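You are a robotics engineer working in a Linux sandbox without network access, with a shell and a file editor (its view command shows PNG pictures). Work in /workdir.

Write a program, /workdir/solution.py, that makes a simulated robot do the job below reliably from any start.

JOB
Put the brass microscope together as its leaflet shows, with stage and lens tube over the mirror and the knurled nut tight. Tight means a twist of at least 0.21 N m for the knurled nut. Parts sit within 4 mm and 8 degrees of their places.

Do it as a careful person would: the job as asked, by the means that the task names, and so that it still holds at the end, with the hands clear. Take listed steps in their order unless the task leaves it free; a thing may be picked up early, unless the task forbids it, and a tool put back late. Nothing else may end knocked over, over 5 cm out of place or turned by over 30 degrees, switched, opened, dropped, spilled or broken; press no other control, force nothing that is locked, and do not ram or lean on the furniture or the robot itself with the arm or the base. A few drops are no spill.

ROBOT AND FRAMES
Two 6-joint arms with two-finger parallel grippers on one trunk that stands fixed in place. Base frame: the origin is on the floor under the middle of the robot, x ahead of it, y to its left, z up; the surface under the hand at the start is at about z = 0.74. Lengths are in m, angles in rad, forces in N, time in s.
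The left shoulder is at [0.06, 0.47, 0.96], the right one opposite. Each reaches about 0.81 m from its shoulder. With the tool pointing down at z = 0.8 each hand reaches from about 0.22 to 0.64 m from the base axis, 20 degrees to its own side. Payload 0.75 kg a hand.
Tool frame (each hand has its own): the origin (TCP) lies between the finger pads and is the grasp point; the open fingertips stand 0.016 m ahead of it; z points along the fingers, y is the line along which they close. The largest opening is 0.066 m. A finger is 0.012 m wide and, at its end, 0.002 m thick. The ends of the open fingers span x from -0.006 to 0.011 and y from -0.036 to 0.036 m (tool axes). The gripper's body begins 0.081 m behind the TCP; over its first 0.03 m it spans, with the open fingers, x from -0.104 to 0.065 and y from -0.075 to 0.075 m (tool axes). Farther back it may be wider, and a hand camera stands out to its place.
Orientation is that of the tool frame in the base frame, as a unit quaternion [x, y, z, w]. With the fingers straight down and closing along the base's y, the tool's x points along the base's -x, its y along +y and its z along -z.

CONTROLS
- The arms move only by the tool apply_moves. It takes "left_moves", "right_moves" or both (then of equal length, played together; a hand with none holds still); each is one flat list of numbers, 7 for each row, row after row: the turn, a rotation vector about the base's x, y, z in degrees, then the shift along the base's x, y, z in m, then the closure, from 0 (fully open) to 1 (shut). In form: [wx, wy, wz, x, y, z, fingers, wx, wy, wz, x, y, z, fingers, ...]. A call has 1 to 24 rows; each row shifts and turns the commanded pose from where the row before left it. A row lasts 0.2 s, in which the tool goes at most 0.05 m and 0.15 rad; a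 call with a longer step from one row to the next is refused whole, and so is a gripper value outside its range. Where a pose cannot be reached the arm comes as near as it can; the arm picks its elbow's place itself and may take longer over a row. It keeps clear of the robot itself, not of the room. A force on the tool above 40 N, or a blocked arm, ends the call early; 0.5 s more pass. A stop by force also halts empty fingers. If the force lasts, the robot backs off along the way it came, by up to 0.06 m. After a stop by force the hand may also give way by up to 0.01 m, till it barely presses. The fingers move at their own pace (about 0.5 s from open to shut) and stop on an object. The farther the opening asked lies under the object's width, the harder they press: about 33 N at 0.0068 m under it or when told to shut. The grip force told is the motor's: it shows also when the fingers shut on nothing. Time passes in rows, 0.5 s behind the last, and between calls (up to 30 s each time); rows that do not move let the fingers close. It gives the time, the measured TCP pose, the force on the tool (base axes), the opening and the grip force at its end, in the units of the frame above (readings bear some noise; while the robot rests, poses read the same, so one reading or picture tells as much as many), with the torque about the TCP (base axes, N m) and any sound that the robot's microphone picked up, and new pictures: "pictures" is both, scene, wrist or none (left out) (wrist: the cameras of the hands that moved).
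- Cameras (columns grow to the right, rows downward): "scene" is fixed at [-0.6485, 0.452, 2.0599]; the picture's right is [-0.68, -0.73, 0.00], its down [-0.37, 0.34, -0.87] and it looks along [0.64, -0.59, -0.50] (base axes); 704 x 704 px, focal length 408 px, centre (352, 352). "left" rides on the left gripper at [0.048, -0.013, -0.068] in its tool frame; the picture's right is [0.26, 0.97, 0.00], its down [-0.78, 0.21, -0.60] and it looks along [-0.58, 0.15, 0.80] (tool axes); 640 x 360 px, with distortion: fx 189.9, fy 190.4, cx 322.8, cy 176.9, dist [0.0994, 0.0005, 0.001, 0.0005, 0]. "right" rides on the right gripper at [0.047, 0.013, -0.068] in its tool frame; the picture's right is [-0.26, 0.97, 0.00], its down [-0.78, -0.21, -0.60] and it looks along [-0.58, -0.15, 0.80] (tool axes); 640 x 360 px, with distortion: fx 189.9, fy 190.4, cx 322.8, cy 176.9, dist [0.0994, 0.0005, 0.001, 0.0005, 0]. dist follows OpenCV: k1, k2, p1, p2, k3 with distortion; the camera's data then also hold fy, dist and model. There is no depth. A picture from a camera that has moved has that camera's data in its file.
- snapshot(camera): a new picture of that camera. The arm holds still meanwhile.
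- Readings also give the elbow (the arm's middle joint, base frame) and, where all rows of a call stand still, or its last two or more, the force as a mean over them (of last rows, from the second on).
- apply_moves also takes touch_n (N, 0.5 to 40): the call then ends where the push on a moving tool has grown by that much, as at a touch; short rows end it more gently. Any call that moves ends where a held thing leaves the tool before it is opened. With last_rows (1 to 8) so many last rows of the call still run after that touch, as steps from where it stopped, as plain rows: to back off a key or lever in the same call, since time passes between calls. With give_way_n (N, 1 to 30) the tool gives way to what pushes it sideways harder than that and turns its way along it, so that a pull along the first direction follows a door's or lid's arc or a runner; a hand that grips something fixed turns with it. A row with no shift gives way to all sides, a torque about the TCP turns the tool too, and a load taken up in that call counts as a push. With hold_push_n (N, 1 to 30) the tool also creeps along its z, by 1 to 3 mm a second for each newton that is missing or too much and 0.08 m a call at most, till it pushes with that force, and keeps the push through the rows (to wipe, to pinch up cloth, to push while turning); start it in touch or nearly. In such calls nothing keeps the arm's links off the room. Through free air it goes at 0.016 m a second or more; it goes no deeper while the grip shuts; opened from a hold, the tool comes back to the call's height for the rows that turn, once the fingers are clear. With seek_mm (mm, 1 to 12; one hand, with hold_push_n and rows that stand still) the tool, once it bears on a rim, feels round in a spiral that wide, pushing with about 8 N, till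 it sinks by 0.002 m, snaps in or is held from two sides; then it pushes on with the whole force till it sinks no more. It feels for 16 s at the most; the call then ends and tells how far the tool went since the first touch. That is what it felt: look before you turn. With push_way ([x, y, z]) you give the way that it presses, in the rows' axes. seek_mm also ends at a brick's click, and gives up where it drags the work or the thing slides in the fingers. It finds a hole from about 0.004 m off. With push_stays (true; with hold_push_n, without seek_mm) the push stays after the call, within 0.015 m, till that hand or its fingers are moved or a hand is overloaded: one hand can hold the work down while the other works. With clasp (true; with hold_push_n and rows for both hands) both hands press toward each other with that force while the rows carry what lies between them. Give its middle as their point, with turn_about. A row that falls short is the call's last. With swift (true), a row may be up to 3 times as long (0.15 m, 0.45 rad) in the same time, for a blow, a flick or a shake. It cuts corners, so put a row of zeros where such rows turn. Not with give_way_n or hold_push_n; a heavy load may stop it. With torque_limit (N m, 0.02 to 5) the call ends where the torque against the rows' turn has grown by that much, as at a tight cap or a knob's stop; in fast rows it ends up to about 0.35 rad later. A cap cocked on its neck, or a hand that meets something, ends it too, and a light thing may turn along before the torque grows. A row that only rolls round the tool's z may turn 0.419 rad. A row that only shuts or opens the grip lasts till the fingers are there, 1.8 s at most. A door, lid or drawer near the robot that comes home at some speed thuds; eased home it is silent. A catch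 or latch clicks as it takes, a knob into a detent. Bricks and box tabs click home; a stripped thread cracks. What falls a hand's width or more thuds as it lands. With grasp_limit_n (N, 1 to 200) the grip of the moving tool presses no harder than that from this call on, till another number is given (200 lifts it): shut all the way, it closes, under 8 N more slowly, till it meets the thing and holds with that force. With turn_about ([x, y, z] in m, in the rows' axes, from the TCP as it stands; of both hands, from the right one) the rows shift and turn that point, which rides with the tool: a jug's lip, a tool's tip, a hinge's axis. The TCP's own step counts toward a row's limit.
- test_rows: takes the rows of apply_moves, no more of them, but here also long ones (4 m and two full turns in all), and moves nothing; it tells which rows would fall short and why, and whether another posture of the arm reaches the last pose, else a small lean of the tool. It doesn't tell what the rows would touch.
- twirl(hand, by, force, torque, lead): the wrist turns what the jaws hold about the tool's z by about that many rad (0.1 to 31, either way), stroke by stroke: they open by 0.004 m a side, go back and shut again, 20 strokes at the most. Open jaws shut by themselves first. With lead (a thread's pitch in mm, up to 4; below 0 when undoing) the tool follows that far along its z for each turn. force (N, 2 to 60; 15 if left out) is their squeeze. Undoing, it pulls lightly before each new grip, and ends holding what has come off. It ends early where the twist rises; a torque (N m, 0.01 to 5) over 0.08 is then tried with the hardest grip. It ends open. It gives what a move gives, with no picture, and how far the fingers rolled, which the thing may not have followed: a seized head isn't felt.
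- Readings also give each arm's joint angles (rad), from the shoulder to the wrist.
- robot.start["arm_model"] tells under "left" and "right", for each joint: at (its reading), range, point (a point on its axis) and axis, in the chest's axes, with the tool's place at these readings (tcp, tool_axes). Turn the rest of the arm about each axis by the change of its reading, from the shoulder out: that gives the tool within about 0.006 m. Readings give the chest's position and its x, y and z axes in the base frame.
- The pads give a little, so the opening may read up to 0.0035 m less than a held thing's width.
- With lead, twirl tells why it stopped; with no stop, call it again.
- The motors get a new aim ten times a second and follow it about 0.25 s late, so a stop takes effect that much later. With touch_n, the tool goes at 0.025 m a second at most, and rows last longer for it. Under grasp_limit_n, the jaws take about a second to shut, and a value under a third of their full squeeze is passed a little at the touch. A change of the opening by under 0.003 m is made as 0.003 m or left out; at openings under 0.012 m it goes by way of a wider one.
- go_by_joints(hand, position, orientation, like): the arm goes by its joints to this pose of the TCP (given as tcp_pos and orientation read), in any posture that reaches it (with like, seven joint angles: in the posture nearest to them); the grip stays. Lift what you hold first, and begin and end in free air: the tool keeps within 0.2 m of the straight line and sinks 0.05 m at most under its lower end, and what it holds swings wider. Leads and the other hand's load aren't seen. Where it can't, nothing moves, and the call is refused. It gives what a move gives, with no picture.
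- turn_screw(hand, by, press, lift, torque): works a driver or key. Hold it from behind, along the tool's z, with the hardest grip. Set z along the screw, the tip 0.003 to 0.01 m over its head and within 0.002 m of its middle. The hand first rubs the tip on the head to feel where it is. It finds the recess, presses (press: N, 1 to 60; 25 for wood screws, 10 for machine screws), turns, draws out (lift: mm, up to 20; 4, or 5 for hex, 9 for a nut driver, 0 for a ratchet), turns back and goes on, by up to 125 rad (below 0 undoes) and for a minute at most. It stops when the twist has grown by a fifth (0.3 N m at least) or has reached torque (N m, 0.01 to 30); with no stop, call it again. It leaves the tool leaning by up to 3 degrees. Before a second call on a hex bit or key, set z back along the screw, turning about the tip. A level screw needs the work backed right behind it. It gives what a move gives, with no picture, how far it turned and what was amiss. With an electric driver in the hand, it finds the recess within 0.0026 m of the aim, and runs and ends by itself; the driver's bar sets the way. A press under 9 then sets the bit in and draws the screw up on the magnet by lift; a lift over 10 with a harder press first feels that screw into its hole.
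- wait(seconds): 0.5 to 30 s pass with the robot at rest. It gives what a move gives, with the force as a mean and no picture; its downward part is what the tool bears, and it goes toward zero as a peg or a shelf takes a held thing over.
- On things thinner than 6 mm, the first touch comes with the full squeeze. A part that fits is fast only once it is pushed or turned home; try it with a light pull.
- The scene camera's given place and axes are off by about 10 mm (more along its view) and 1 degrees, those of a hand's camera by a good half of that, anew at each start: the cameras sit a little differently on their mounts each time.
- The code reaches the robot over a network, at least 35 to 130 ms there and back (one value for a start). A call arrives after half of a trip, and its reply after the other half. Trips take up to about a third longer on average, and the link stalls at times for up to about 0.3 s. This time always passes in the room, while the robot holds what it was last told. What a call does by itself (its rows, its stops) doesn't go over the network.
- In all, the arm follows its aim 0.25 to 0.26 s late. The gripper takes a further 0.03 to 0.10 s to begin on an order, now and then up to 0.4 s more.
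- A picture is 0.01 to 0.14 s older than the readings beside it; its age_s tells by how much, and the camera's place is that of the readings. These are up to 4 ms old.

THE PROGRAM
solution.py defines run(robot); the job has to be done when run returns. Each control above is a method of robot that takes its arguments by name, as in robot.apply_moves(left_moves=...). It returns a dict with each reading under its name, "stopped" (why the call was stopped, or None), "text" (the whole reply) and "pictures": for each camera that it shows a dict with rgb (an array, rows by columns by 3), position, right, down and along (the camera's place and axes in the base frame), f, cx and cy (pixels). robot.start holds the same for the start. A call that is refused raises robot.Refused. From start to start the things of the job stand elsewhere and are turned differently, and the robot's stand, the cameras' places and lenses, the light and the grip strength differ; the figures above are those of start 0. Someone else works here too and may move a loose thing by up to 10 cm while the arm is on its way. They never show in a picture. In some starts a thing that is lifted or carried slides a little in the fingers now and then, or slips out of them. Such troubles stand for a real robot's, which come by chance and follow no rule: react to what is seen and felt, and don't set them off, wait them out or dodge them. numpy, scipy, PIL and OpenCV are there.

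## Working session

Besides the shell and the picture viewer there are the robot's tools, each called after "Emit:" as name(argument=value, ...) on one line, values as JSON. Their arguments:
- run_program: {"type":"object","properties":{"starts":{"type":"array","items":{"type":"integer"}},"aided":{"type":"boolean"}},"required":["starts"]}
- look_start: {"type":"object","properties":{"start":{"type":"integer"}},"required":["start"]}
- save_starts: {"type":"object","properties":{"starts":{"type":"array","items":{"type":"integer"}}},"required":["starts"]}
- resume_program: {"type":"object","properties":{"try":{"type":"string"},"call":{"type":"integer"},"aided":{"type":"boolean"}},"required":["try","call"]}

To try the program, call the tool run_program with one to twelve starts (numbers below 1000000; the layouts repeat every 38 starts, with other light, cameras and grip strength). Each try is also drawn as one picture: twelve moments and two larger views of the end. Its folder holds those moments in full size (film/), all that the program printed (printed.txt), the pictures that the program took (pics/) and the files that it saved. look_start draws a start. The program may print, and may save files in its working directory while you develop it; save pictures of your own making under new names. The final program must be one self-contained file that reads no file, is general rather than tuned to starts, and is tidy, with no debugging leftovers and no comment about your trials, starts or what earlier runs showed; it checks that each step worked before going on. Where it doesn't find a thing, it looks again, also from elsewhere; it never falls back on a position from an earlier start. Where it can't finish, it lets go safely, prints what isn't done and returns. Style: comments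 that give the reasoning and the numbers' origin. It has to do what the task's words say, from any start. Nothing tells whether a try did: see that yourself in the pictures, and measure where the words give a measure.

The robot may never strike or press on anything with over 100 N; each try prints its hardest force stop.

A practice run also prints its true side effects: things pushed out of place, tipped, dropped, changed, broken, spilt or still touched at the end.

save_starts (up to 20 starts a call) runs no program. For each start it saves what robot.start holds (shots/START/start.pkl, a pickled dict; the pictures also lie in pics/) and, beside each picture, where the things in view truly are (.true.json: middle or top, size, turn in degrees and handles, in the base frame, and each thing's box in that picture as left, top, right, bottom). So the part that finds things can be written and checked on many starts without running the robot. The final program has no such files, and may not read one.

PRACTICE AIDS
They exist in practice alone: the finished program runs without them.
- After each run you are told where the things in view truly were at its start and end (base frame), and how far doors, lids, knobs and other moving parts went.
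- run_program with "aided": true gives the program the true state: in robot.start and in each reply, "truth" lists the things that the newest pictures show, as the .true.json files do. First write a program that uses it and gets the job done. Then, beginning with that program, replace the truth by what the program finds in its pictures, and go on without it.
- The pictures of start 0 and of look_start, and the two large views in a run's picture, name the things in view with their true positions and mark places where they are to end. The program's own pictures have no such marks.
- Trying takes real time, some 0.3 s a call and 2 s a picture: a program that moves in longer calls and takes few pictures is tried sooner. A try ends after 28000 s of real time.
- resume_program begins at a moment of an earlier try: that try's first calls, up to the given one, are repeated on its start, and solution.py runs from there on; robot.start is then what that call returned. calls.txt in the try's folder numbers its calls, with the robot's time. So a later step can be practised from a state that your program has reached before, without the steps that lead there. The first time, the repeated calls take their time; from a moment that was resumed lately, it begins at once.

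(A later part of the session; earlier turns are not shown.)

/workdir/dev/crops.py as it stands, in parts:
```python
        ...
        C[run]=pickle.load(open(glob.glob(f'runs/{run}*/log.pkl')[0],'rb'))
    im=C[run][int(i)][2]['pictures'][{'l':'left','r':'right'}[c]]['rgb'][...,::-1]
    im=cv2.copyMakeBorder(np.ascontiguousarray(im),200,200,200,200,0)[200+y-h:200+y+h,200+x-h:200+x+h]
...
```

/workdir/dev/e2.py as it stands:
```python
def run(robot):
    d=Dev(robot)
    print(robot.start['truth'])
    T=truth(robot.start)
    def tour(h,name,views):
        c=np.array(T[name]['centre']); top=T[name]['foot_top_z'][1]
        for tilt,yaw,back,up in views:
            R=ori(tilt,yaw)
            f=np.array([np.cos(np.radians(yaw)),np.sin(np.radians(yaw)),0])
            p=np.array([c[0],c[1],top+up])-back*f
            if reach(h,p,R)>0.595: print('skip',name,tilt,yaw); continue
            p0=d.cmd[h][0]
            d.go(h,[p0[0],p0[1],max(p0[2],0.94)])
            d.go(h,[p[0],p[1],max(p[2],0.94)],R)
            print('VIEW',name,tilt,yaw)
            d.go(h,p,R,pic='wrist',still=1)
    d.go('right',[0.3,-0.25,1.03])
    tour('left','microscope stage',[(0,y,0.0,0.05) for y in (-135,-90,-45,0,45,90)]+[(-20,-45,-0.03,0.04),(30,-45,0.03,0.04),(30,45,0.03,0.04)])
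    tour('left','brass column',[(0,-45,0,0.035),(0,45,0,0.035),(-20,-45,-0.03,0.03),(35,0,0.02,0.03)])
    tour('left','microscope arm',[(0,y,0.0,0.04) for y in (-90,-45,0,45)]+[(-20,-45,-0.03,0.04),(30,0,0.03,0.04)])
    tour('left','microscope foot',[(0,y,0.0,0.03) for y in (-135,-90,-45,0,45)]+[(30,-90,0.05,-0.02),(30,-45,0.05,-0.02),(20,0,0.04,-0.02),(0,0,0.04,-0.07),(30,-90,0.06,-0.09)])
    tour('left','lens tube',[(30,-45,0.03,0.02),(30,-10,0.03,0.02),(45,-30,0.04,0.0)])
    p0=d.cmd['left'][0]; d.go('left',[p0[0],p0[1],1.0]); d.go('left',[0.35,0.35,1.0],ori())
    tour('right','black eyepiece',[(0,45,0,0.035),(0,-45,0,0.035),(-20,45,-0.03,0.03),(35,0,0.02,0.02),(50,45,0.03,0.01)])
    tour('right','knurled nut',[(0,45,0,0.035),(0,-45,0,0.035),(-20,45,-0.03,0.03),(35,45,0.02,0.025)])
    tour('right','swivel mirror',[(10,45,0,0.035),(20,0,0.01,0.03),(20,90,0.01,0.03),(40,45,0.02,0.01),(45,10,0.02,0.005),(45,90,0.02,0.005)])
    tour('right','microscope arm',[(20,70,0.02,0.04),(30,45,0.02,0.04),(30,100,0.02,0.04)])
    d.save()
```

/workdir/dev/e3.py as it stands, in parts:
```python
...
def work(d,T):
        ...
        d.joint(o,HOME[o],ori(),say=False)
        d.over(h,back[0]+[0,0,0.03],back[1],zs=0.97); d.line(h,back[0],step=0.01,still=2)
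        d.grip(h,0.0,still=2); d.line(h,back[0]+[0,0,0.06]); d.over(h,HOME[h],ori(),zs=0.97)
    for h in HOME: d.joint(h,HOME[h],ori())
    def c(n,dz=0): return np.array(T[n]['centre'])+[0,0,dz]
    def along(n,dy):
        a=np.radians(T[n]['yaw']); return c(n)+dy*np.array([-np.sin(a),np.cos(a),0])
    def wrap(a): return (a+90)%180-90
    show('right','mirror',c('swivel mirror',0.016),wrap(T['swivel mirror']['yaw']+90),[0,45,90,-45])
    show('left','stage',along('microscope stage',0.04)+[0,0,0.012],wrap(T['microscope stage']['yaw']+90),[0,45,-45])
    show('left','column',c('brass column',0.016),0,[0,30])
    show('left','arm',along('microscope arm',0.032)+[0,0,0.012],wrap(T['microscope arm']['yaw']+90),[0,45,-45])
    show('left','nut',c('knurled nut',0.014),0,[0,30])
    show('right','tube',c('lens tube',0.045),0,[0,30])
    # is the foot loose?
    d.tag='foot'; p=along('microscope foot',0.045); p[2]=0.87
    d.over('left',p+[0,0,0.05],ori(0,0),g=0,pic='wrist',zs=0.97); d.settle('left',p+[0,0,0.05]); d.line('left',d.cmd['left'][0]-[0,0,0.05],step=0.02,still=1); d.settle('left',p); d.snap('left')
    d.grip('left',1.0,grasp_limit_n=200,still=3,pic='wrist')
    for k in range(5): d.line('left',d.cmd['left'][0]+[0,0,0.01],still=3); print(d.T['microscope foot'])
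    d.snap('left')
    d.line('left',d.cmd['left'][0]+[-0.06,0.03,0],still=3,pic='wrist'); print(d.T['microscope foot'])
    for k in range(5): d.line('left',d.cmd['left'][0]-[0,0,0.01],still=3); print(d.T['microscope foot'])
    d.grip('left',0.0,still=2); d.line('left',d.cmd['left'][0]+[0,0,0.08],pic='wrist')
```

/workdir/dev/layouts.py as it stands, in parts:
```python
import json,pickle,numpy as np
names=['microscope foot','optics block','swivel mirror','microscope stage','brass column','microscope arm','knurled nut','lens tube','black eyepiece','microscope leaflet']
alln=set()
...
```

View /tmp/m.png

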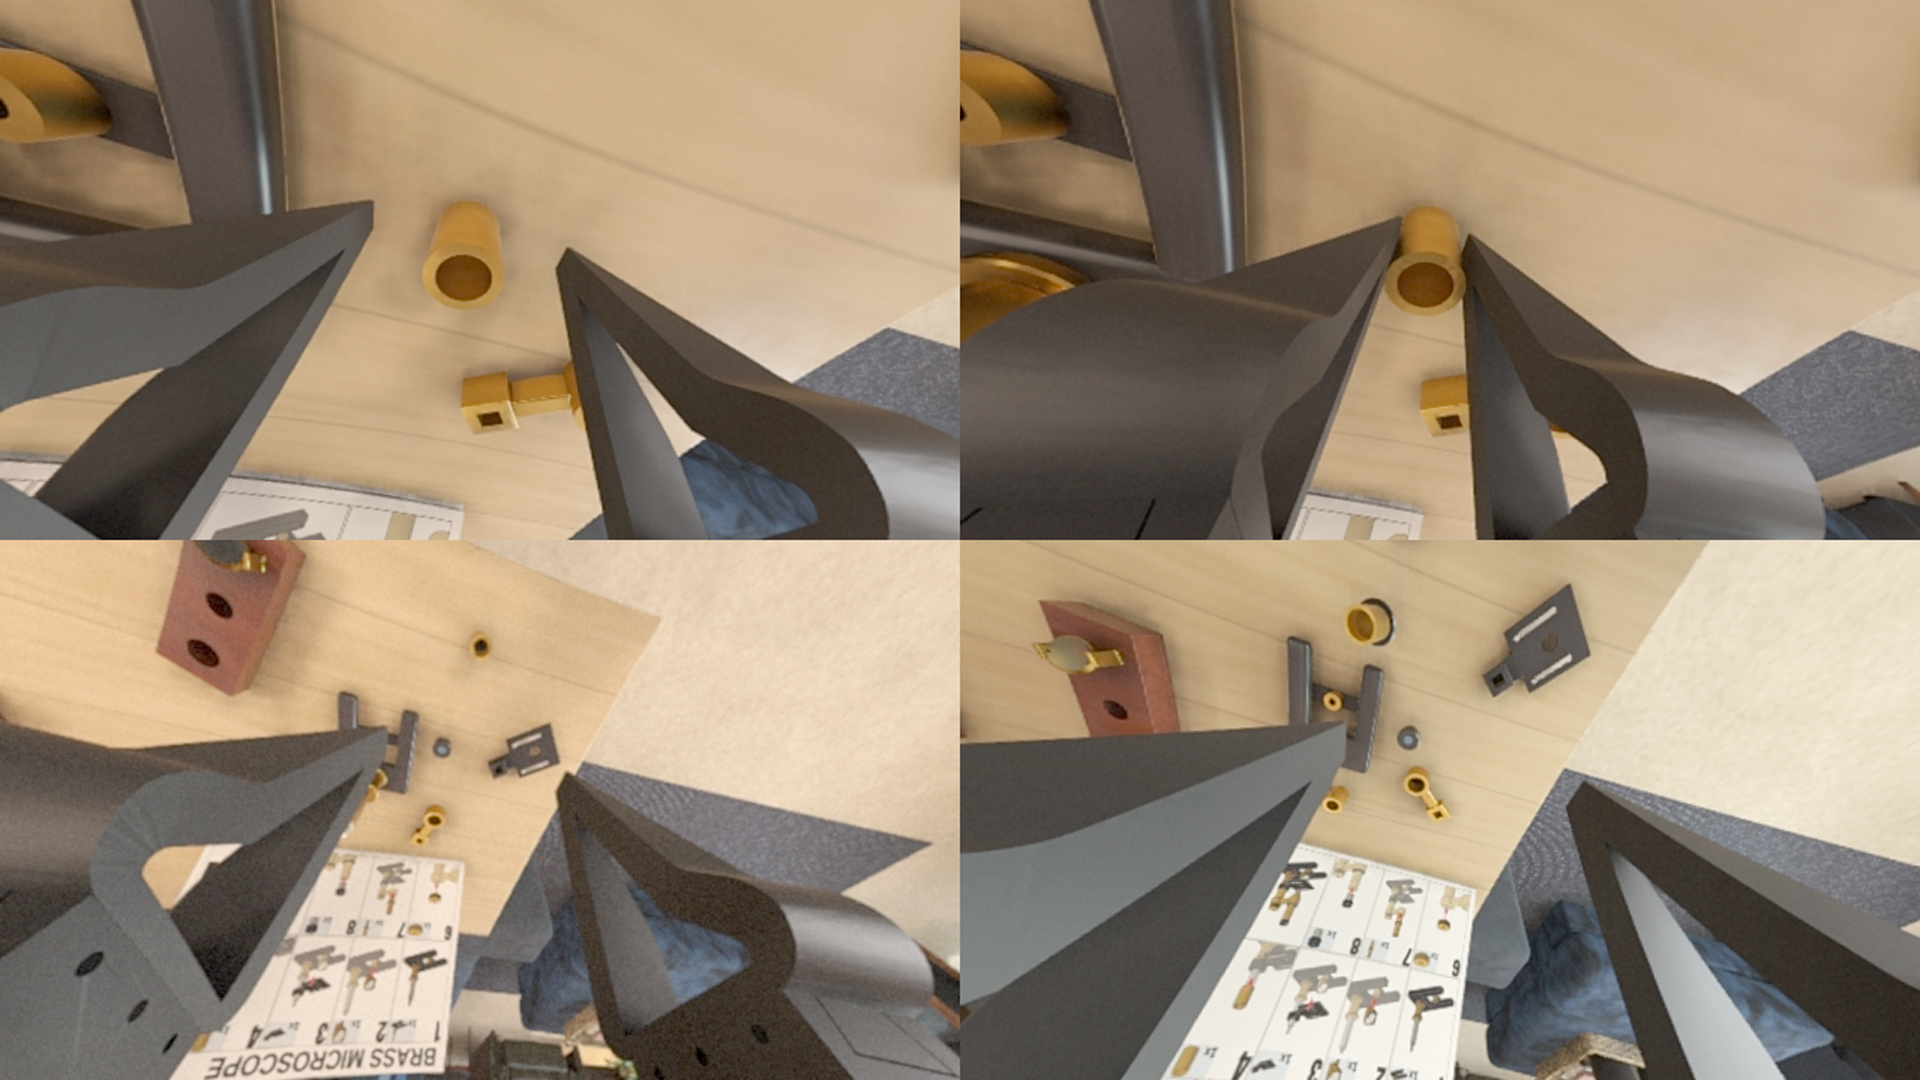

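View /tmp/m2.png

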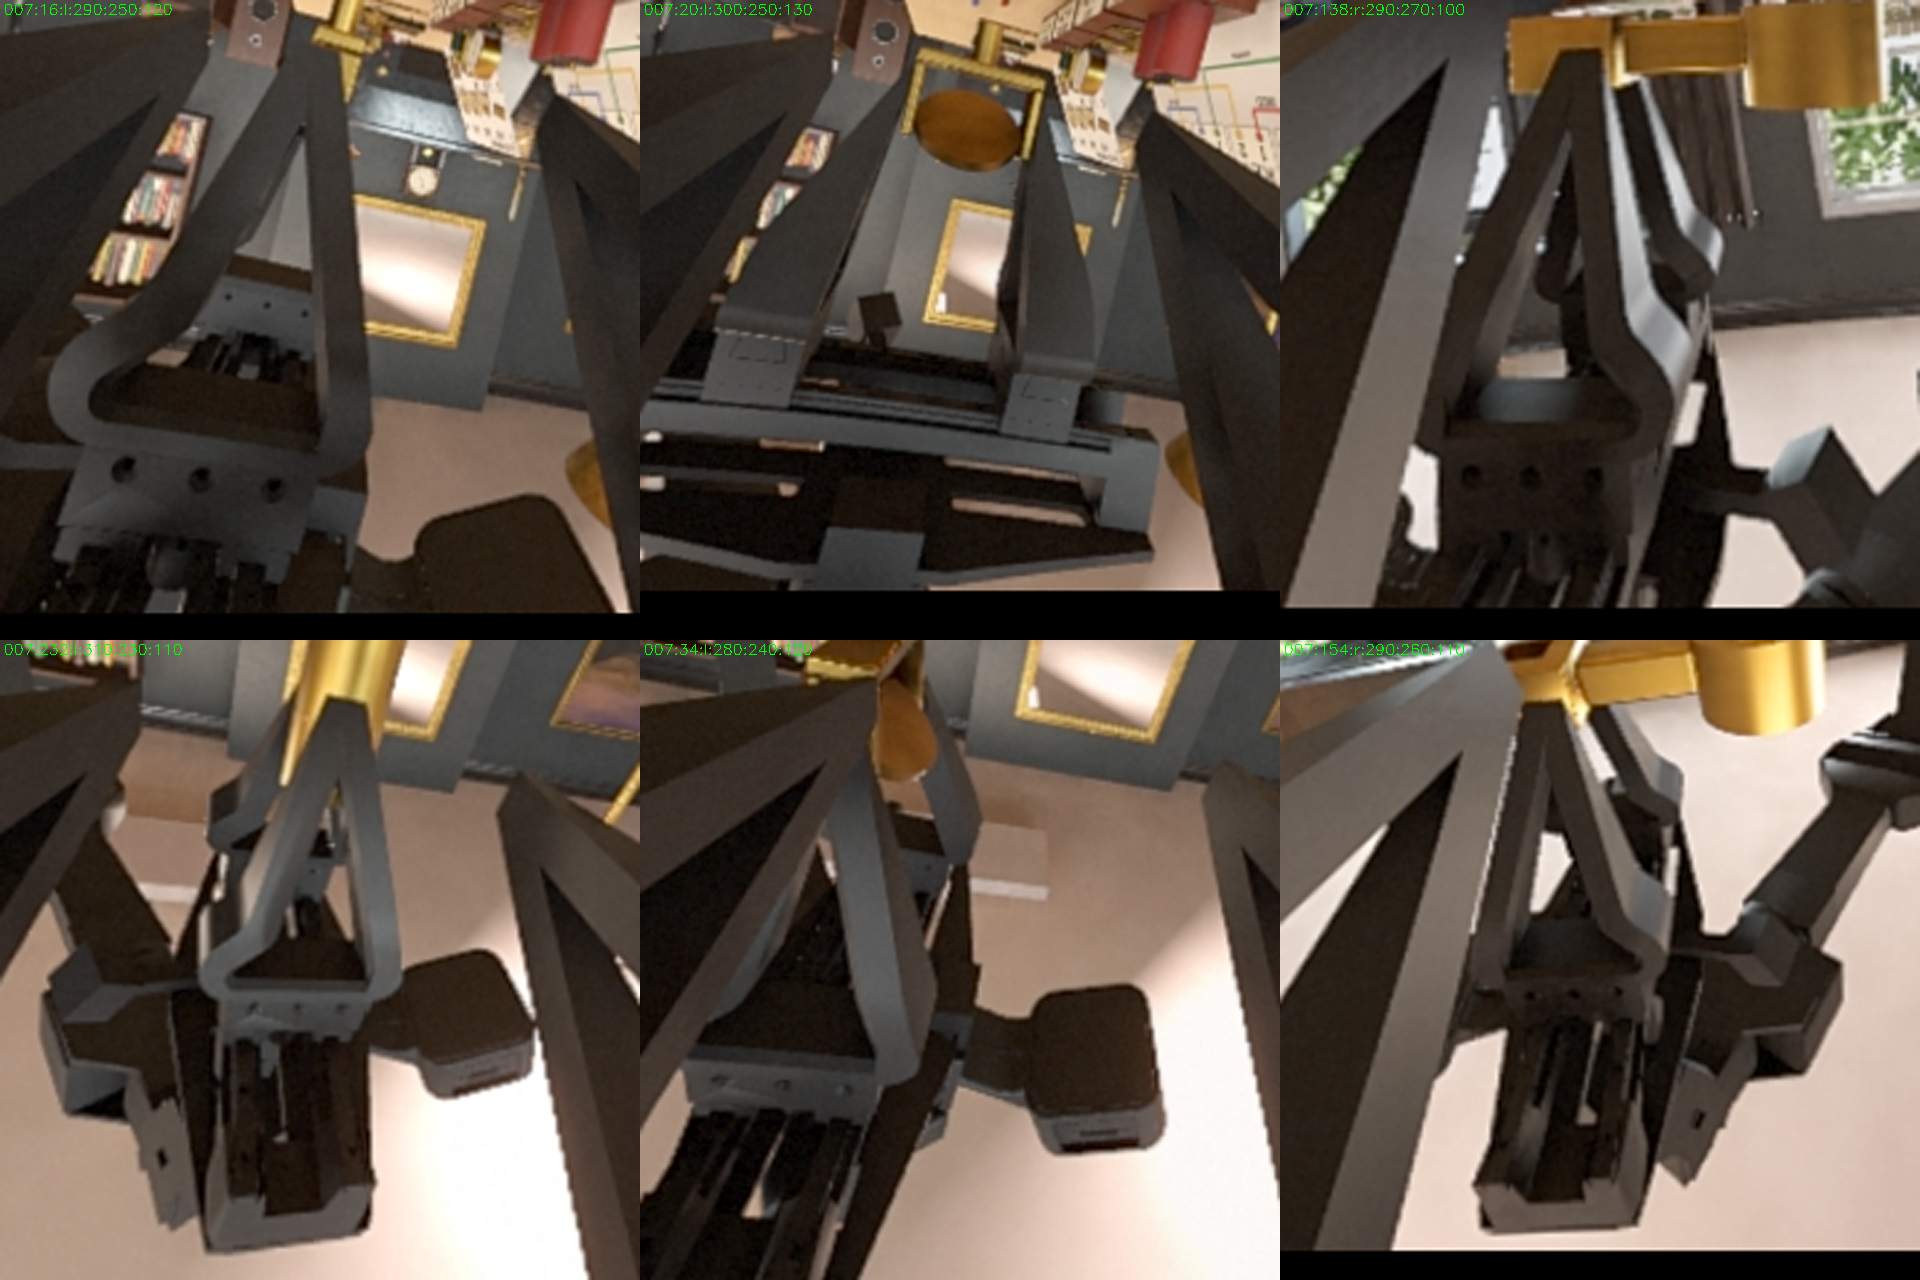

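```bash
mkdir -p /workdir/src; cd /workdir; cat > src/a_math.py <<'E'
import cv2
import numpy as np
from scipy import ndimage
from scipy.spatial import ConvexHull
from scipy.spatial.transform import Rotation

MM = 1e-3
DEG = np.pi / 180
UP = np.array([0.0, 0.0, 1.0])


# ------------------------------------------------------------------ poses
# A pose is a 4 x 4 matrix. A small change of a pose is six numbers in the
# pose's own frame: a rotation vector, then a shift.

def rot(x=0.0, y=0.0, z=0.0):
    return cv2.Rodrigues(np.array([x, y, z], float))[0]


def rotvec(matrix):
    return Rotation.from_matrix(matrix[..., :3, :3]).as_rotvec()


def pose(turn=None, at=(0, 0, 0)):
    out = np.eye(4)
    if turn is not None:
        out[:3, :3] = turn
    out[:3, 3] = at
    return out


def shift(x=0.0, y=0.0, z=0.0):
    return pose(at=(x, y, z))


def inv(p):
    return pose(p[:3, :3].T, -p[:3, :3].T @ p[:3, 3])


def apply(p, points):
    return np.asarray(points) @ p[:3, :3].T + p[:3, 3]


def changed(p, change):
    return p @ pose(rot(*change[:3]), change[3:])


def change_from(a, b):
    step = inv(a) @ b
    return np.r_[rotvec(step), step[:3, 3]]


def carry_change(p):
    """The matrix that takes a change in frame a to frame b, for p = a as seen from b."""
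    turn = p[:3, :3]
    return np.block([[turn, np.zeros((3, 3))], [np.cross(p[:3, 3], turn.T).T, turn]])


def spread(turn, move):
    """Covariance of a pose from standard deviations, each one number or three."""
    return np.diag(np.r_[np.broadcast_to(turn, 3), np.broadcast_to(move, 3)] ** 2)


def heading(p):
    return np.arctan2(p[1, 0], p[0, 0])


def wrap(angle):
    return (angle + np.pi) % (2 * np.pi) - np.pi


def norm(v):
    return np.linalg.norm(v, axis=-1)
E
cat > src/b_solid.py <<'E'


# ------------------------------------------------------------------ solids
WOOD, BRASS, BLACK, STEEL, RED, SHADE, ANY = range(7)


class Hull:
    """A convex shape: its planes, and its edges with the normals of the two faces at each."""

    def __init__(self, points):
        self.points = np.asarray(points, float)
        hull = ConvexHull(self.points)
        self.planes = hull.equations[np.unique(hull.equations.round(6), axis=0, return_index=True)[1]]
        face, side = np.nonzero(hull.neighbors > np.arange(len(hull.neighbors))[:, None])
        normals = np.stack([hull.equations[face, :3], hull.equations[hull.neighbors[face, side], :3]], 1)
        bend = (normals[:, 0] * normals[:, 1]).sum(1)
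        real = bend < 1 - 1e-7
        self.ends = np.c_[hull.simplices[face, (side + 1) % 3], hull.simplices[face, (side + 2) % 3]][real]
        self.normals = normals[real]
        self.sharp = bend[real] < np.cos(35 * DEG)

    def span(self, origin, rays, margin=0.0):
        """Where each ray enters and leaves the shape, and the normals there."""
        slope = rays @ self.planes[:, :3].T
        slope[np.abs(slope) < 1e-9] = 1e-9
        t = (margin - self.planes[:, :3] @ origin - self.planes[:, 3]) / slope
        enter, leave = np.where(slope < 0, t, -np.inf), np.where(slope > 0, t, np.inf)
        return enter.max(1), leave.min(1), self.planes[enter.argmax(1), :3], self.planes[leave.argmin(1), :3]


class Solid:
    """A convex piece of one material, with a convex hole if it has one. Points are in mm."""

    def __init__(self, stuff, points, hole=None):
        self.stuff = stuff
        self.hull = Hull(np.asarray(points) * MM)
        self.hole = None if hole is None else Hull(np.asarray(hole) * MM)
        self.middle = (self.hull.points.min(0) + self.hull.points.max(0)) / 2
        self.radius = norm(self.hull.points - self.middle).max()

    def cast(self, origin, rays):
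        """For the unit rays that hit: their numbers, the distance, the normal and the material."""
        towards = self.middle - origin
        near = np.nonzero(towards @ towards - (rays @ towards) ** 2 < self.radius ** 2)[0]
        enter, leave, normal, _ = self.hull.span(origin, rays[near])
        stuff = np.full(len(near), self.stuff)
        if self.hole is not None:
            first, last, _, wall = self.hole.span(origin, rays[near], 1e-5)
            inside = (first < enter) & (last > enter)
            enter = np.where(inside, last, enter)
            normal[inside], stuff[inside] = -wall[inside], SHADE
        hit = (enter < leave) & (enter > 0)
        return near[hit], enter[hit], normal[hit], stuff[hit]


def box(x, y, z, fillet=0.0):
    if not fillet:
        return np.array([(a, b, c) for a in x for b in y for c in z], float)
    core = box(*[(low + fillet, high - fillet) for low, high in (x, y, z)])
    steps = np.linspace(0, np.pi / 2, 4)
    ball = np.array([(np.cos(a) * np.cos(b), np.sin(a) * np.cos(b), np.sin(b)) for a in steps for b in steps])
    outward = np.sign(core - core.mean(0))
    return (core[:, None] + fillet * outward[:, None] * ball).reshape(-1, 3)


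def lathe(*profile, x=0.0):
    """A round shape about an upright axis at x, from (diameter, height) pairs."""
    angle = np.arange(24) * np.pi / 12
    # 0.503: a polygon of 24 sides with the circle's mean radius.
    return np.vstack([np.c_[x + 0.503 * d * np.cos(angle), 0.503 * d * np.sin(angle), np.full(24, z)]
                      for d, z in profile])


def drum(diameter, low, high, x=0.0):
    return lathe((diameter, low), (diameter, high), x=x)


def square(side, low, high):
    return box((-side / 2, side / 2), (-side / 2, side / 2), (low, high))


def cast(things, rays):
    """What the camera's rays meet first among things, a list of (solids, pose in the camera)."""
    depth = np.full(len(rays), np.inf)
    normal = np.zeros((len(rays), 3))
    stuff = np.full(len(rays), WOOD)
    owner = np.full(len(rays), -1)
    for number, (solids, place) in enumerate(things):
        origin, local = inv(place)[:3, 3], rays @ place[:3, :3]
        for solid in solids:
            which, far, facing, material = solid.cast(origin, local)
            first = far < depth[which]
            which = which[first]
            depth[which], stuff[which], owner[which] = far[first], material[first], number
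            normal[which] = facing[first] @ place[:3, :3].T
    return depth, normal, stuff, owner
E
cat > src/c_view.py <<'E'


# ------------------------------------------------------------------ pictures
# How each material looks, with the colours divided by the table's: mean and
# spread of the brightness, then of the yellowness (red minus blue).
LOOKS = np.array([
    (0.95, 0.25, 0.00, 0.08),   # WOOD
    (0.65, 0.30, 0.42, 0.18),   # BRASS
    (0.28, 0.25, -0.12, 0.15),  # BLACK
    (0.80, 0.50, -0.12, 0.25),  # STEEL
    (0.42, 0.15, 0.08, 0.10),   # RED
    (0.20, 0.20, 0.10, 0.18),   # SHADE: the inside of a hole
    (0.70, 0.60, 0.00, 0.35),   # ANY
])


class View:
    """One picture of a hand camera, with its lens model."""

    def __init__(self, picture):
        self.rgb = picture["rgb"]
        self.focal = np.array([picture["f"], picture.get("fy", picture["f"])])
        self.centre = np.array([picture["cx"], picture["cy"]]) - 0.5
        self.dist = np.asarray(picture.get("dist", np.zeros(5)), float)
        self.size = np.array(self.rgb.shape[1::-1])
        self.hidden = np.zeros(self.rgb.shape[:2], np.uint8)
        self.set_wood(self.wood_colour())

    def wood_colour(self):
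        """The table is the commonest light orange colour in the picture."""
        rgb = self.rgb[::4, ::4].reshape(-1, 3).astype(np.float32) + 1
        warmth = np.log(rgb[:, 0] / rgb[:, 2])
        wood = (warmth > 0.3) & (warmth < 0.95) & (rgb[:, 1] > 70) & (rgb[:, 1] > 0.68 * rgb[:, 0])
        return np.median(rgb[wood], 0) if wood.sum() > 200 else np.array([190.0, 150.0, 105.0])

    def set_wood(self, colour):
        red, green, blue = cv2.split(self.rgb.astype(np.float32) / np.float32(colour))
        self.looks = cv2.merge([(red + green + blue) / 3, red - blue, red - green])

    def project(self, points):
        k1, k2, p1, p2, k3 = self.dist
        x, y = (points[..., i] / np.maximum(points[..., 2], 1e-3) for i in (0, 1))
        r2 = np.minimum(x * x + y * y, 9.0)
        grow = 1 + r2 * (k1 + r2 * (k2 + r2 * k3))
        bent = np.stack([x * grow + 2 * p1 * x * y + p2 * (r2 + 2 * x * x),
                         y * grow + 2 * p2 * x * y + p1 * (r2 + 2 * y * y)], -1)
        return bent * self.focal + self.centre

    def rays(self, pixels):
        flat = (np.asarray(pixels, float) - self.centre) / self.focal
        guess = np.c_[flat / np.sqrt(1 + self.dist[0] * (flat ** 2).sum(1, keepdims=True)), np.ones(len(flat))]
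        for _ in range(5):
            slope = 1 + 2.5 * self.dist[0] * (guess[:, :2] ** 2).sum(1, keepdims=True)
            guess[:, :2] += (pixels - self.project(guess)) / self.focal / slope
        return guess / norm(guess)[:, None]

    def inside(self, pixels, margin=2):
        return ((pixels > margin) & (pixels < self.size - 1 - margin)).all(-1)

    def free(self, pixels):
        """Whether these pixels lie in the picture and clear of the fingers."""
        spot = np.clip(np.rint(pixels), 0, self.size - 1).astype(int)
        return self.inside(pixels) & (self.hidden[spot[..., 1], spot[..., 0]] == 0)

    def sample(self, pixels):
        pixels = np.ascontiguousarray(pixels, np.float32)
        return cv2.remap(self.looks, pixels, None, cv2.INTER_CUBIC, borderMode=cv2.BORDER_REPLICATE)

    def cover(self, solids, place):
        """The mask of the pixels that these solids cover."""
        mask = np.zeros_like(self.hidden)
        for solid in solids:
            ends = apply(place, solid.hull.points)[solid.hull.ends]
            along = np.linspace(0, 1, 6)[:, None, None]
            points = (ends[:, 0] * along + ends[:, 1] * (1 - along)).reshape(-1, 3)
            points = points[points[:, 2] > 2 * MM]
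            if len(points) > 2:
                # Straight lines bend in the picture, so take the outline before the lens.
                ring = cv2.convexHull(np.float32(points[:, :2] / points[:, 2:]))[:, 0]
                ring = np.linspace(ring, np.roll(ring, -1, 0), 16, axis=1).reshape(-1, 2)
                outline = self.project(np.c_[np.clip(ring, -20, 20), np.ones(len(ring))])
                cv2.fillPoly(mask, [np.rint(outline).astype(np.int32)], 1)
        return mask


class Outline:
    """Points on those edges of a model that should show in a view, about `spacing` pixels apart."""

    def __init__(self, view, solids, place, others=(), spacing=2.0, behind=WOOD):
        eye = inv(place)[:3, 3]
        starts, ends, tags = [], [], []
        for number, solid in enumerate(solids):
            for is_hole, hull in enumerate((solid.hull, solid.hole)):
                if hull is not None:
                    a, b = hull.points[hull.ends[:, 0]], hull.points[hull.ends[:, 1]]
                    front = np.einsum("ijk,ik->ij", hull.normals, eye - a) > 0
                    shows = hull.sharp if is_hole else (front[:, 0] != front[:, 1]) | (front.all(1) & hull.sharp)
                    starts.append(a[shows])
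                    ends.append(b[shows])
                    tags.append(np.c_[np.full((shows.sum(), 2), (number, is_hole)), hull.ends[shows]])
        starts, ends = np.vstack(starts), np.vstack(ends)
        # Fine steps along every edge first, then thinned to an even spacing in the picture.
        count = np.ceil(norm(ends - starts) / (0.6 * MM)).astype(int)
        edge = np.repeat(np.arange(len(count)), count)
        part = (np.arange(len(edge)) - (np.cumsum(count) - count)[edge] + 0.5) / count[edge]
        step = (ends - starts)[edge] / count[edge, None]
        points = starts[edge] + (ends - starts)[edge] * part[:, None]
        seen = apply(place, points)
        pixels = view.project(seen)
        tangent = view.project(apply(place, points + step)) - pixels
        shown = (seen[:, 2] > 10 * MM) & view.inside(pixels) & (norm(tangent) > 1e-3)
        keep = np.nonzero(np.diff(np.cumsum(norm(tangent) * shown) // spacing, prepend=0) > 0)[0]
        self.whole = len(keep)
        keep = keep[view.free(pixels[keep])]
        pixels, tangent = pixels[keep], tangent[keep] / norm(tangent[keep])[:, None]
        across = np.c_[-tangent[:, 1], tangent[:, 0]]
        # One ray at the edge tells whether it is in sight, one to each side what meets there.
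        rays = view.rays(np.vstack([pixels, pixels - across, pixels + across]))
        depth, normal, stuff, owner = (a.reshape(3, len(keep), *a.shape[1:])
                                       for a in cast([(solids, place), *others], rays))
        stuff[owner < 0] = behind
        far = norm(seen[keep])
        clear = (depth[0] > far - 0.7 * MM) & ~((owner[1:] > 0) & (depth[1:] < far - 2 * MM)).any(0)
        with np.errstate(invalid="ignore"):
            jump = np.abs(depth[1] - depth[2]) > 4 * MM + 0.03 * far
        crease = ((normal[1] * normal[2]).sum(1) < 0.8) | jump
        differs = stuff[1] != stuff[2]
        good = clear & (differs | crease) & (owner[1:] == 0).any(0)
        self.points, self.pixels, self.across = points[keep][good], pixels[good], across[good]
        self.stuff = stuff[1:, good]
        # An edge within one material often doesn't show at all.
        self.weight = np.where(differs[good], 1.0, 0.4)
        self.tags, self.part = np.vstack(tags)[edge[keep][good]], part[keep][good]

    def __len__(self):
        return len(self.points)

    def slopes(self, view, place):
        """How far each point moves across its edge (pixels) for a change of the pose."""
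        moves = np.concatenate([np.cross(np.eye(3)[:, None], self.points), np.tile(np.eye(3)[:, None], (1, len(self), 1))])
        moved = view.project(apply(place, self.points + 1e-5 * moves)) - self.pixels
        return (moved * self.across).sum(-1).T / 1e-5

    def find_edges(self, view, reach, most=5):
        """The best edges in the picture across each point: their offsets, and 0..1 for how well they match."""
        offsets = np.arange(-reach - 3, reach + 3.1, 0.5)
        line = self.pixels[:, None] + offsets[:, None] * self.across[:, None]
        along = self.across[:, None, ::-1] * (1, -1)
        looks = sum(view.sample(line + side * along) for side in (-0.8, 0, 0.8))[..., :2] / 3
        slope = ndimage.gaussian_filter1d(looks, 1.2, axis=1, order=1) * 2
        strength = np.hypot(slope[..., 0], 1.5 * slope[..., 1])
        a, b = LOOKS[self.stuff[0], None], LOOKS[self.stuff[1], None]
        rise = np.roll(looks, -4, 1) - np.roll(looks, 4, 1)
        # Blur leaves about 0.8 of the full step within two pixels to each side.
        odd = ((rise - 0.8 * (b - a)[..., ::2]) ** 2 / (a[..., 1::2] ** 2 + b[..., 1::2] ** 2)).sum(-1)
        before, after = np.roll(strength, 1, 1), np.roll(strength, -1, 1)
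        peak = (strength > before) & (strength >= after) & (np.abs(offsets) <= reach) & view.free(line)
        match = peak * strength ** 2 / (strength ** 2 + 0.06 ** 2) * np.exp(-0.4 * odd)
        exact = offsets + 0.25 * (after - before) / np.maximum(2 * strength - before - after, 1e-9)
        best = np.argsort(-match, 1)[:, :most]
        match = np.take_along_axis(match, best, 1)
        return np.where(match > 0, np.take_along_axis(exact, best, 1), 0), match


class Fit:
    """A model's pose in a camera from the edges in the picture, searched round a guess.

    `information` is what the picture alone tells about the pose, `score` the
    share of the outline that lies on matching edges."""
    STRAY = 0.06  # the weight of "this edge isn't there"

    def __init__(self, view, solids, guess, covariance, others=(), behind=WOOD, rounds=3):
        self.place, self.score, self.count = guess, 0.0, 0
        self.information = np.zeros((6, 6))
        prior = np.linalg.inv(covariance)
        for number in range(rounds):
            outline = Outline(view, solids, self.place, others, behind=behind)
            if len(outline) < 12:
                self.score = 0.0
                return
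            slopes = outline.slopes(view, self.place)
            doubt = np.sqrt(np.einsum("ij,jk,ik->i", slopes, covariance, slopes))
            reach = int(np.clip(2.5 * np.percentile(doubt, 80) + 2, 4, 30 if number == 0 else 8 // number))
            self.offsets, self.match = outline.find_edges(view, reach)
            self.slopes, self.outline = slopes, outline
            # Errors of the model repeat along an edge: at most about 60 points count as independent.
            self.share = outline.weight / max(2.0, outline.weight.sum() / 60)
            pull = change_from(self.place, guess)
            starts = self.search(covariance, reach) if number == 0 else [np.zeros(6)]
            widths = (2.0, 1.4, 1.0, 0.7) if number == 0 else (1.0, 0.7, 0.5, 0.5)
            step = max((self.climb(start, widths, prior, pull) for start in starts), key=lambda c: c[0])[1]
            self.place = changed(self.place, step)
        self.miss = self.offsets - (slopes @ step)[:, None]
        belief = self.belief(self.miss, 0.5).sum(1)
        self.information = (slopes.T * (belief * self.share)) @ slopes / 0.5 ** 2
        self.hits = (np.minimum(2 * self.match, 1) * np.exp(-0.5 * (self.miss / 0.9) ** 2)).max(1)
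        self.score = np.average(self.hits, weights=outline.weight ** 2)
        self.count = len(outline)

    def belief(self, miss, width):
        near = self.match * np.exp(-0.5 * (miss / width) ** 2)
        return near / (near.sum(1, keepdims=True) + self.STRAY)

    def search(self, covariance, reach):
        """Try many poses from the guess's spread, and return a few good ones that differ."""
        grid = np.arange(-reach - 1, reach + 1.1, 0.5)
        width = max(1.2, reach / 10)
        near = (self.match[..., None] * np.exp(-0.5 * ((self.offsets[..., None] - grid) / width) ** 2)).sum(1)
        gain = np.log1p(near / self.STRAY) * self.share[:, None]
        gain[:, [0, -1]] = 0
        draws = np.random.default_rng(0).normal(size=(2000, 6)) * 1.2
        steps = draws @ np.linalg.cholesky(covariance).T
        moves = steps @ self.slopes.T
        cells = np.clip(np.rint((moves - grid[0]) * 2), 0, len(grid) - 1).astype(int)
        value = gain[np.arange(len(gain)), cells].sum(1) - 0.5 * (draws ** 2).sum(1)
        starts = [np.zeros(6)]
        for _ in range(4):
            best = value.argmax()
            starts.append(steps[best])
            value[np.abs(moves - moves[best]).mean(1) < width] = -np.inf
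        return starts

    def climb(self, step, widths, prior, pull):
        for width in np.repeat(widths, 2):
            belief = self.belief(self.offsets - (self.slopes @ step)[:, None], width)
            weighted = self.slopes.T * self.share / width ** 2
            step = np.linalg.solve((weighted * belief.sum(1)) @ self.slopes + prior,
                                   weighted @ (belief * self.offsets).sum(1) + prior @ pull)
        miss = self.offsets - (self.slopes @ step)[:, None]
        near = (self.match * np.exp(-0.5 * (miss / widths[-1]) ** 2)).sum(1)
        return self.share @ np.log1p(near / self.STRAY) - 0.5 * (step - pull) @ prior @ (step - pull), step
E
cat > dev/models.py <<'E'
# parametrised models for measuring
P0=dict(
 finger=dict(xf=11,xb=3,zt=16,t=2.2,kx=26,ky=14,kin=3,kz=-38,bx=-18,bin=5,by=20,bz=-68,cx=27,cz=-60,cr=11,cin=4.5,cout=22),
 foot=dict(back=-25,front=110,w=50,h=16,heel=20,pw=30,fil=3,bx=60,bw=8,bh=6,sd=16,sh=24,si=7.5,fd=32,fh=20,pd=22,cd=32,c0=56,c1=60,ps=12,p1=134,p2=136.5,td=8,t1=147.5,t2=148.5),
 stage=dict(hs=26,hh=18,hi=13,nw=10,nh=6,x0=28,x1=92,w=35,ph=5,hd=14,hx=60,cy=23,cw=3,c0=36,c1=78,ch=6.5),
 column=dict(d=25,h=34,i=17.5),
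 arm=dict(hs=26,hh=18,hi=13,bw=6.5,b0=3,b1=15,rx=60,rd=34,ri=25,rh=24),
 nut=dict(d=29.5,h=15,i=8.3),
 tube=dict(d=24,i=18.5,h=111,cd=34,c0=56,c1=60,n0=14,n1=19,nd=17,od=12),
 eyepiece=dict(d=27,h=33,c0=18,bd=17.5,ld=11),
 mirror=dict(pd=6.5,b0=13,b1=16.5,w=19.5,t=3,s=5,sh=39,cz=34,dd=32,dt=3,tilt=30,gd=28.5),
 block=dict(l=85,w=30,h=34,x1=56,d1=8,x2=5,d2=19,x3=-48,d3=25),
)
def finger(p):
    g=type('G',(),p)
    blade=[(g.xf,0,g.zt),(g.xb,0,g.zt),(g.xf,g.t,g.zt),(g.xb,g.t,g.zt),(g.kx,g.kin,g.kz),(g.kx,g.ky,g.kz),(g.bx,g.bin,g.bz),(g.bx,g.by,g.bz)]
    return [np.array(blade,float)]
def fingers(p,gap):
    return [Solid(BLACK,(b+[0,gap*500,0])*[1,s,1]) for s in (1,-1) for b in finger(p)]
def build(name,p):
    g=type('G',(),p)
    if name=='foot':
        return [Solid(BLACK,box((g.back,g.heel),(-g.w,g.w),(0,g.h),g.fil)),
          Solid(BLACK,box((g.heel-10,g.front),(g.pw,g.w),(0,g.h),g.fil)),
          Solid(BLACK,box((g.heel-10,g.front),(-g.w,-g.pw),(0,g.h),g.fil)),
          Solid(BLACK,box((g.bx-g.bw,g.bx+g.bw),(-g.pw-3,g.pw+3),(0,g.bh))),
          Solid(BRASS,drum(g.sd,g.bh,g.sh,g.bx),drum(g.si,g.bh+1,g.sh,g.bx)),
          Solid(BRASS,drum(g.fd,g.h,g.fh)),Solid(BRASS,drum(g.pd,g.fh,g.c0)),Solid(BRASS,drum(g.cd,g.c0,g.c1)),
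          Solid(STEEL,np.vstack([square(g.ps,g.c1,g.p1),square(g.td,g.p1+0.5,g.p2)])),
          Solid(STEEL,lathe((g.td,g.p2),(g.td,g.t1),(g.td-2*(g.t2-g.t1),g.t2)))]
    if name=='stage':
        return [Solid(BLACK,square(g.hs,0,g.hh),square(g.hi,0,g.hh)),
          Solid(BLACK,box((g.hs/2,g.x0),(-g.nw,g.nw),(0,g.nh))),
          Solid(BLACK,box((g.x0,g.x1),(-g.w,g.w),(0,g.ph)),drum(g.hd,0,g.ph,g.hx))]+[
          Solid(STEEL,box((g.c0,g.c1),(s*g.cy-g.cw,s*g.cy+g.cw),(g.ph,g.ch))) for s in (1,-1)]
    if name in('column','nut'): return [Solid(BRASS,drum(g.d,0,g.h),drum(g.i,0,g.h))]
    if name=='arm':
        return [Solid(BRASS,square(g.hs,0,g.hh),square(g.hi,0,g.hh)),
          Solid(BRASS,box((g.hs/2,g.rx-g.rd/2+1.5),(-g.bw,g.bw),(g.b0,g.b1))),
          Solid(BRASS,drum(g.rd,0,g.rh,g.rx),drum(g.ri,0,g.rh,g.rx))]
    if name=='tube':
        return [Solid(STEEL,drum(g.od,0,g.n0)),Solid(BRASS,lathe((g.nd,g.n0),(g.d,g.n1),(g.d,g.c0))),
          Solid(BLACK,drum(g.cd,g.c0,g.c1)),Solid(BRASS,drum(g.d,g.c1,g.h),drum(g.i,g.h-30,g.h))]
    if name=='eyepiece':
        return [Solid(STEEL,drum(g.bd,0,g.c0)),Solid(BLACK,drum(g.d,g.c0,g.h)),Solid(STEEL,drum(g.ld,g.h-1,g.h+0.1))]
    if name=='mirror':
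        tilt=lambda a:a@rot(y=g.tilt*DEG).T+[0,0,g.cz]
        return [Solid(BRASS,drum(g.pd,0,g.b0)),Solid(BRASS,box((-g.s,g.s),(-g.w,g.w),(g.b0,g.b1)))]+[
          Solid(BRASS,box((-g.s,g.s),(s*g.w,s*(g.w-g.t)),(g.b1,g.sh))) for s in (1,-1)]+[
          Solid(BRASS,tilt(drum(g.dd,-g.dt/2,g.dt/2))),Solid(ANY,tilt(drum(g.gd,0,g.dt/2+0.2)))]
    if name=='block':
        m=[(g.x1+g.x2)/2,(g.x2+g.x3)/2]
        return [Solid(RED,box((-g.l,g.l),(-g.w,g.w),(0,g.h)))]+[Solid(SHADE,drum(d,g.h-1,g.h+0.1,x)) for x,d in((g.x1,g.d1),(g.x2,g.d2),(g.x3,g.d3))]
TN={'foot':'microscope foot','stage':'microscope stage','column':'brass column','arm':'microscope arm','nut':'knurled nut','tube':'lens tube','eyepiece':'black eyepiece','mirror':'swivel mirror','block':'optics block'}
def true_pose(name,t,P=P0):
    off={'foot':(P['foot']['back']+P['foot']['front'])/2,'stage':39.5,'arm':32}.get(name,0)*MM
    R=rot(z=(t['yaw']-90)*DEG); c=np.array(t['centre']); c[2]=0.74 if name!='mirror' and abs(t['foot_top_z'][0]-0.74)<0.0015 else t['foot_top_z'][0]
    return pose(R,c)@shift(-off)
def cam_pose(p): return pose(Rotation.from_matrix(np.c_[p['right'],p['down'],p['along']]).as_matrix(),p['position'])
MOUNT={'left':pose(Rotation.from_matrix(np.c_[[0.26,0.97,0],[-0.78,0.21,-0.60],[-0.58,0.15,0.80]]).as_matrix(),[0.0475,-0.0127,-0.0668]),
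       'right':pose(Rotation.from_matrix(np.c_[[-0.26,0.97,0],[-0.78,-0.21,-0.60],[-0.58,-0.15,0.80]]).as_matrix(),[0.0475,0.0125,-0.0685])}
def draw(view,items,scale=2,crop=None,gamma=0.7,title=''):
    """items: list of (outline or pixels, colour)"""
    im=(255*(view.rgb[...,::-1]/255.)**gamma).astype(np.uint8); o=np.zeros(2)
    if crop is not None:
        x,y,h=[int(a) for a in crop]; im=cv2.copyMakeBorder(im,400,400,400,400,0)[400+y-h:400+y+h,400+x-h:400+x+h]; o=np.array([x-h,y-h])
    im=cv2.resize(im,None,fx=scale,fy=scale,interpolation=cv2.INTER_CUBIC)
    for ol,col in items:
        px=ol.pixels if hasattr(ol,'pixels') else ol
        for k,q in enumerate(px):
            c=col if isinstance(col,tuple) else ((0,255,0) if col[k]>0.5 else (0,0,255))
            a=np.rint((q-o+0.5)*scale-0.5).astype(int); cv2.rectangle(im,tuple(map(int,a)),tuple(map(int,a+(scale>=3))),c,-1)
    cv2.putText(im,title,(3,14),0,0.5,(255,255,0),1)
    return im
def tile(ims,cols,out):
    h=max(i.shape[0] for i in ims); w=max(i.shape[1] for i in ims); rows=(len(ims)+cols-1)//cols
    M=np.zeros((rows*h,cols*w,3),np.uint8)
    for k,i in enumerate(ims): M[k//cols*h:k//cols*h+i.shape[0],k%cols*w:k%cols*w+i.shape[1]]=i
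    cv2.imwrite(out,M)
E
cat > dev/env.py <<'E'
import glob,pickle,json,sys,time,copy
for _f in ('src/a_math.py','src/b_solid.py','src/c_view.py','dev/models.py'): exec(compile(open('/workdir/'+_f).read(),_f,'exec'))
np.set_printoptions(precision=2,suppress=True,linewidth=200)
def load(run): return pickle.load(open(glob.glob(f'/workdir/runs/{run}*/log.pkl')[0],'rb'))
def shot(s): return pickle.load(open(f'/workdir/shots/{s}/start.pkl','rb'))
E
cat > /tmp/a.py <<'E'
exec(open('/workdir/dev/env.py').read())
ims=[]
for s in (1,2,3,4,5,6):
    for h in ('left','right'):
        v=View(shot(s)['pictures'][h]); F=fingers(P0['finger'],0.066); T=inv(MOUNT[h])
        t=time.time()
        f=Fit(v,F,T,spread(0.5*DEG,4*MM)); f2=Fit(v,F,f.place,spread(0.5*DEG,2*MM)); print(s,h,f.score,f2.score,time.time()-t,change_from(T,f2.place)*np.r_[[57.3]*3,[1000]*3])
        ims.append(draw(v,[(Outline(v,F,T),(255,0,0)),(f2.outline,f2.hits)],1))
tile(ims,3,'/tmp/m.png')
E
python3 /tmp/a.py
```

```text
1 left 0.36447511959223844 0.3667817343853224 0.184434175491333 [ 0.53  0.48  0.27  0.33 -3.84  1.36]
1 right 0.22476771145296195 0.2429171297243331 0.199554443359375 [ 0.26 -0.47 -0.27 -0.81 -6.54  0.98]
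2 left 0.32634780558060944 0.3330662719779711 0.1570594310760498 [ 0.16 -1.43 -0.87 -6.54 -1.96 -1.79]
2 right 0.38377590040111637 0.39266980751347946 0.17644381523132324 [-0.12  1.31 -0.7   2.72  5.01 -3.89]
3 left 0.2840344128675465 0.2862633780526409 0.15516138076782227 [-0.35  1.66  0.26  5.28 -5.75 -1.74]
3 right 0.14369464860557532 0.14865865070454817 0.15841889381408691 [-0.23 -0.62  0.66  2.93 -4.64  2.04]
4 left 0.2368873405749574 0.23798037680944198 0.1556386947631836 [-0.09 -0.68 -0.52 -4.52  2.44  1.57]
4 right 0.28025551404656696 0.278951131474909 0.1679518222808838 [ 0.84  1.18 -0.19  0.77 -1.59  5.56]
5 left 0.25270940098878597 0.2510681719493349 0.15956926345825195 [-0.43  0.4  -0.5  -0.79  0.28  7.6 ]
5 right 0.31671202344496074 0.32331098339899894 0.16177749633789062 [ 0.94 -0.72 -0.03 -7.91 -0.16  6.97]
6 left 0.275894809441921 0.2839452009744453 0.1536705493927002 [ 0.41 -0.15 -1.94  0.31  2.13 -0.01]
6 right 0.32623501536039484 0.37609055114015355 0.16492414474487305 [ 0.77  1.61  0.01  2.62 -2.72  4.52]
```

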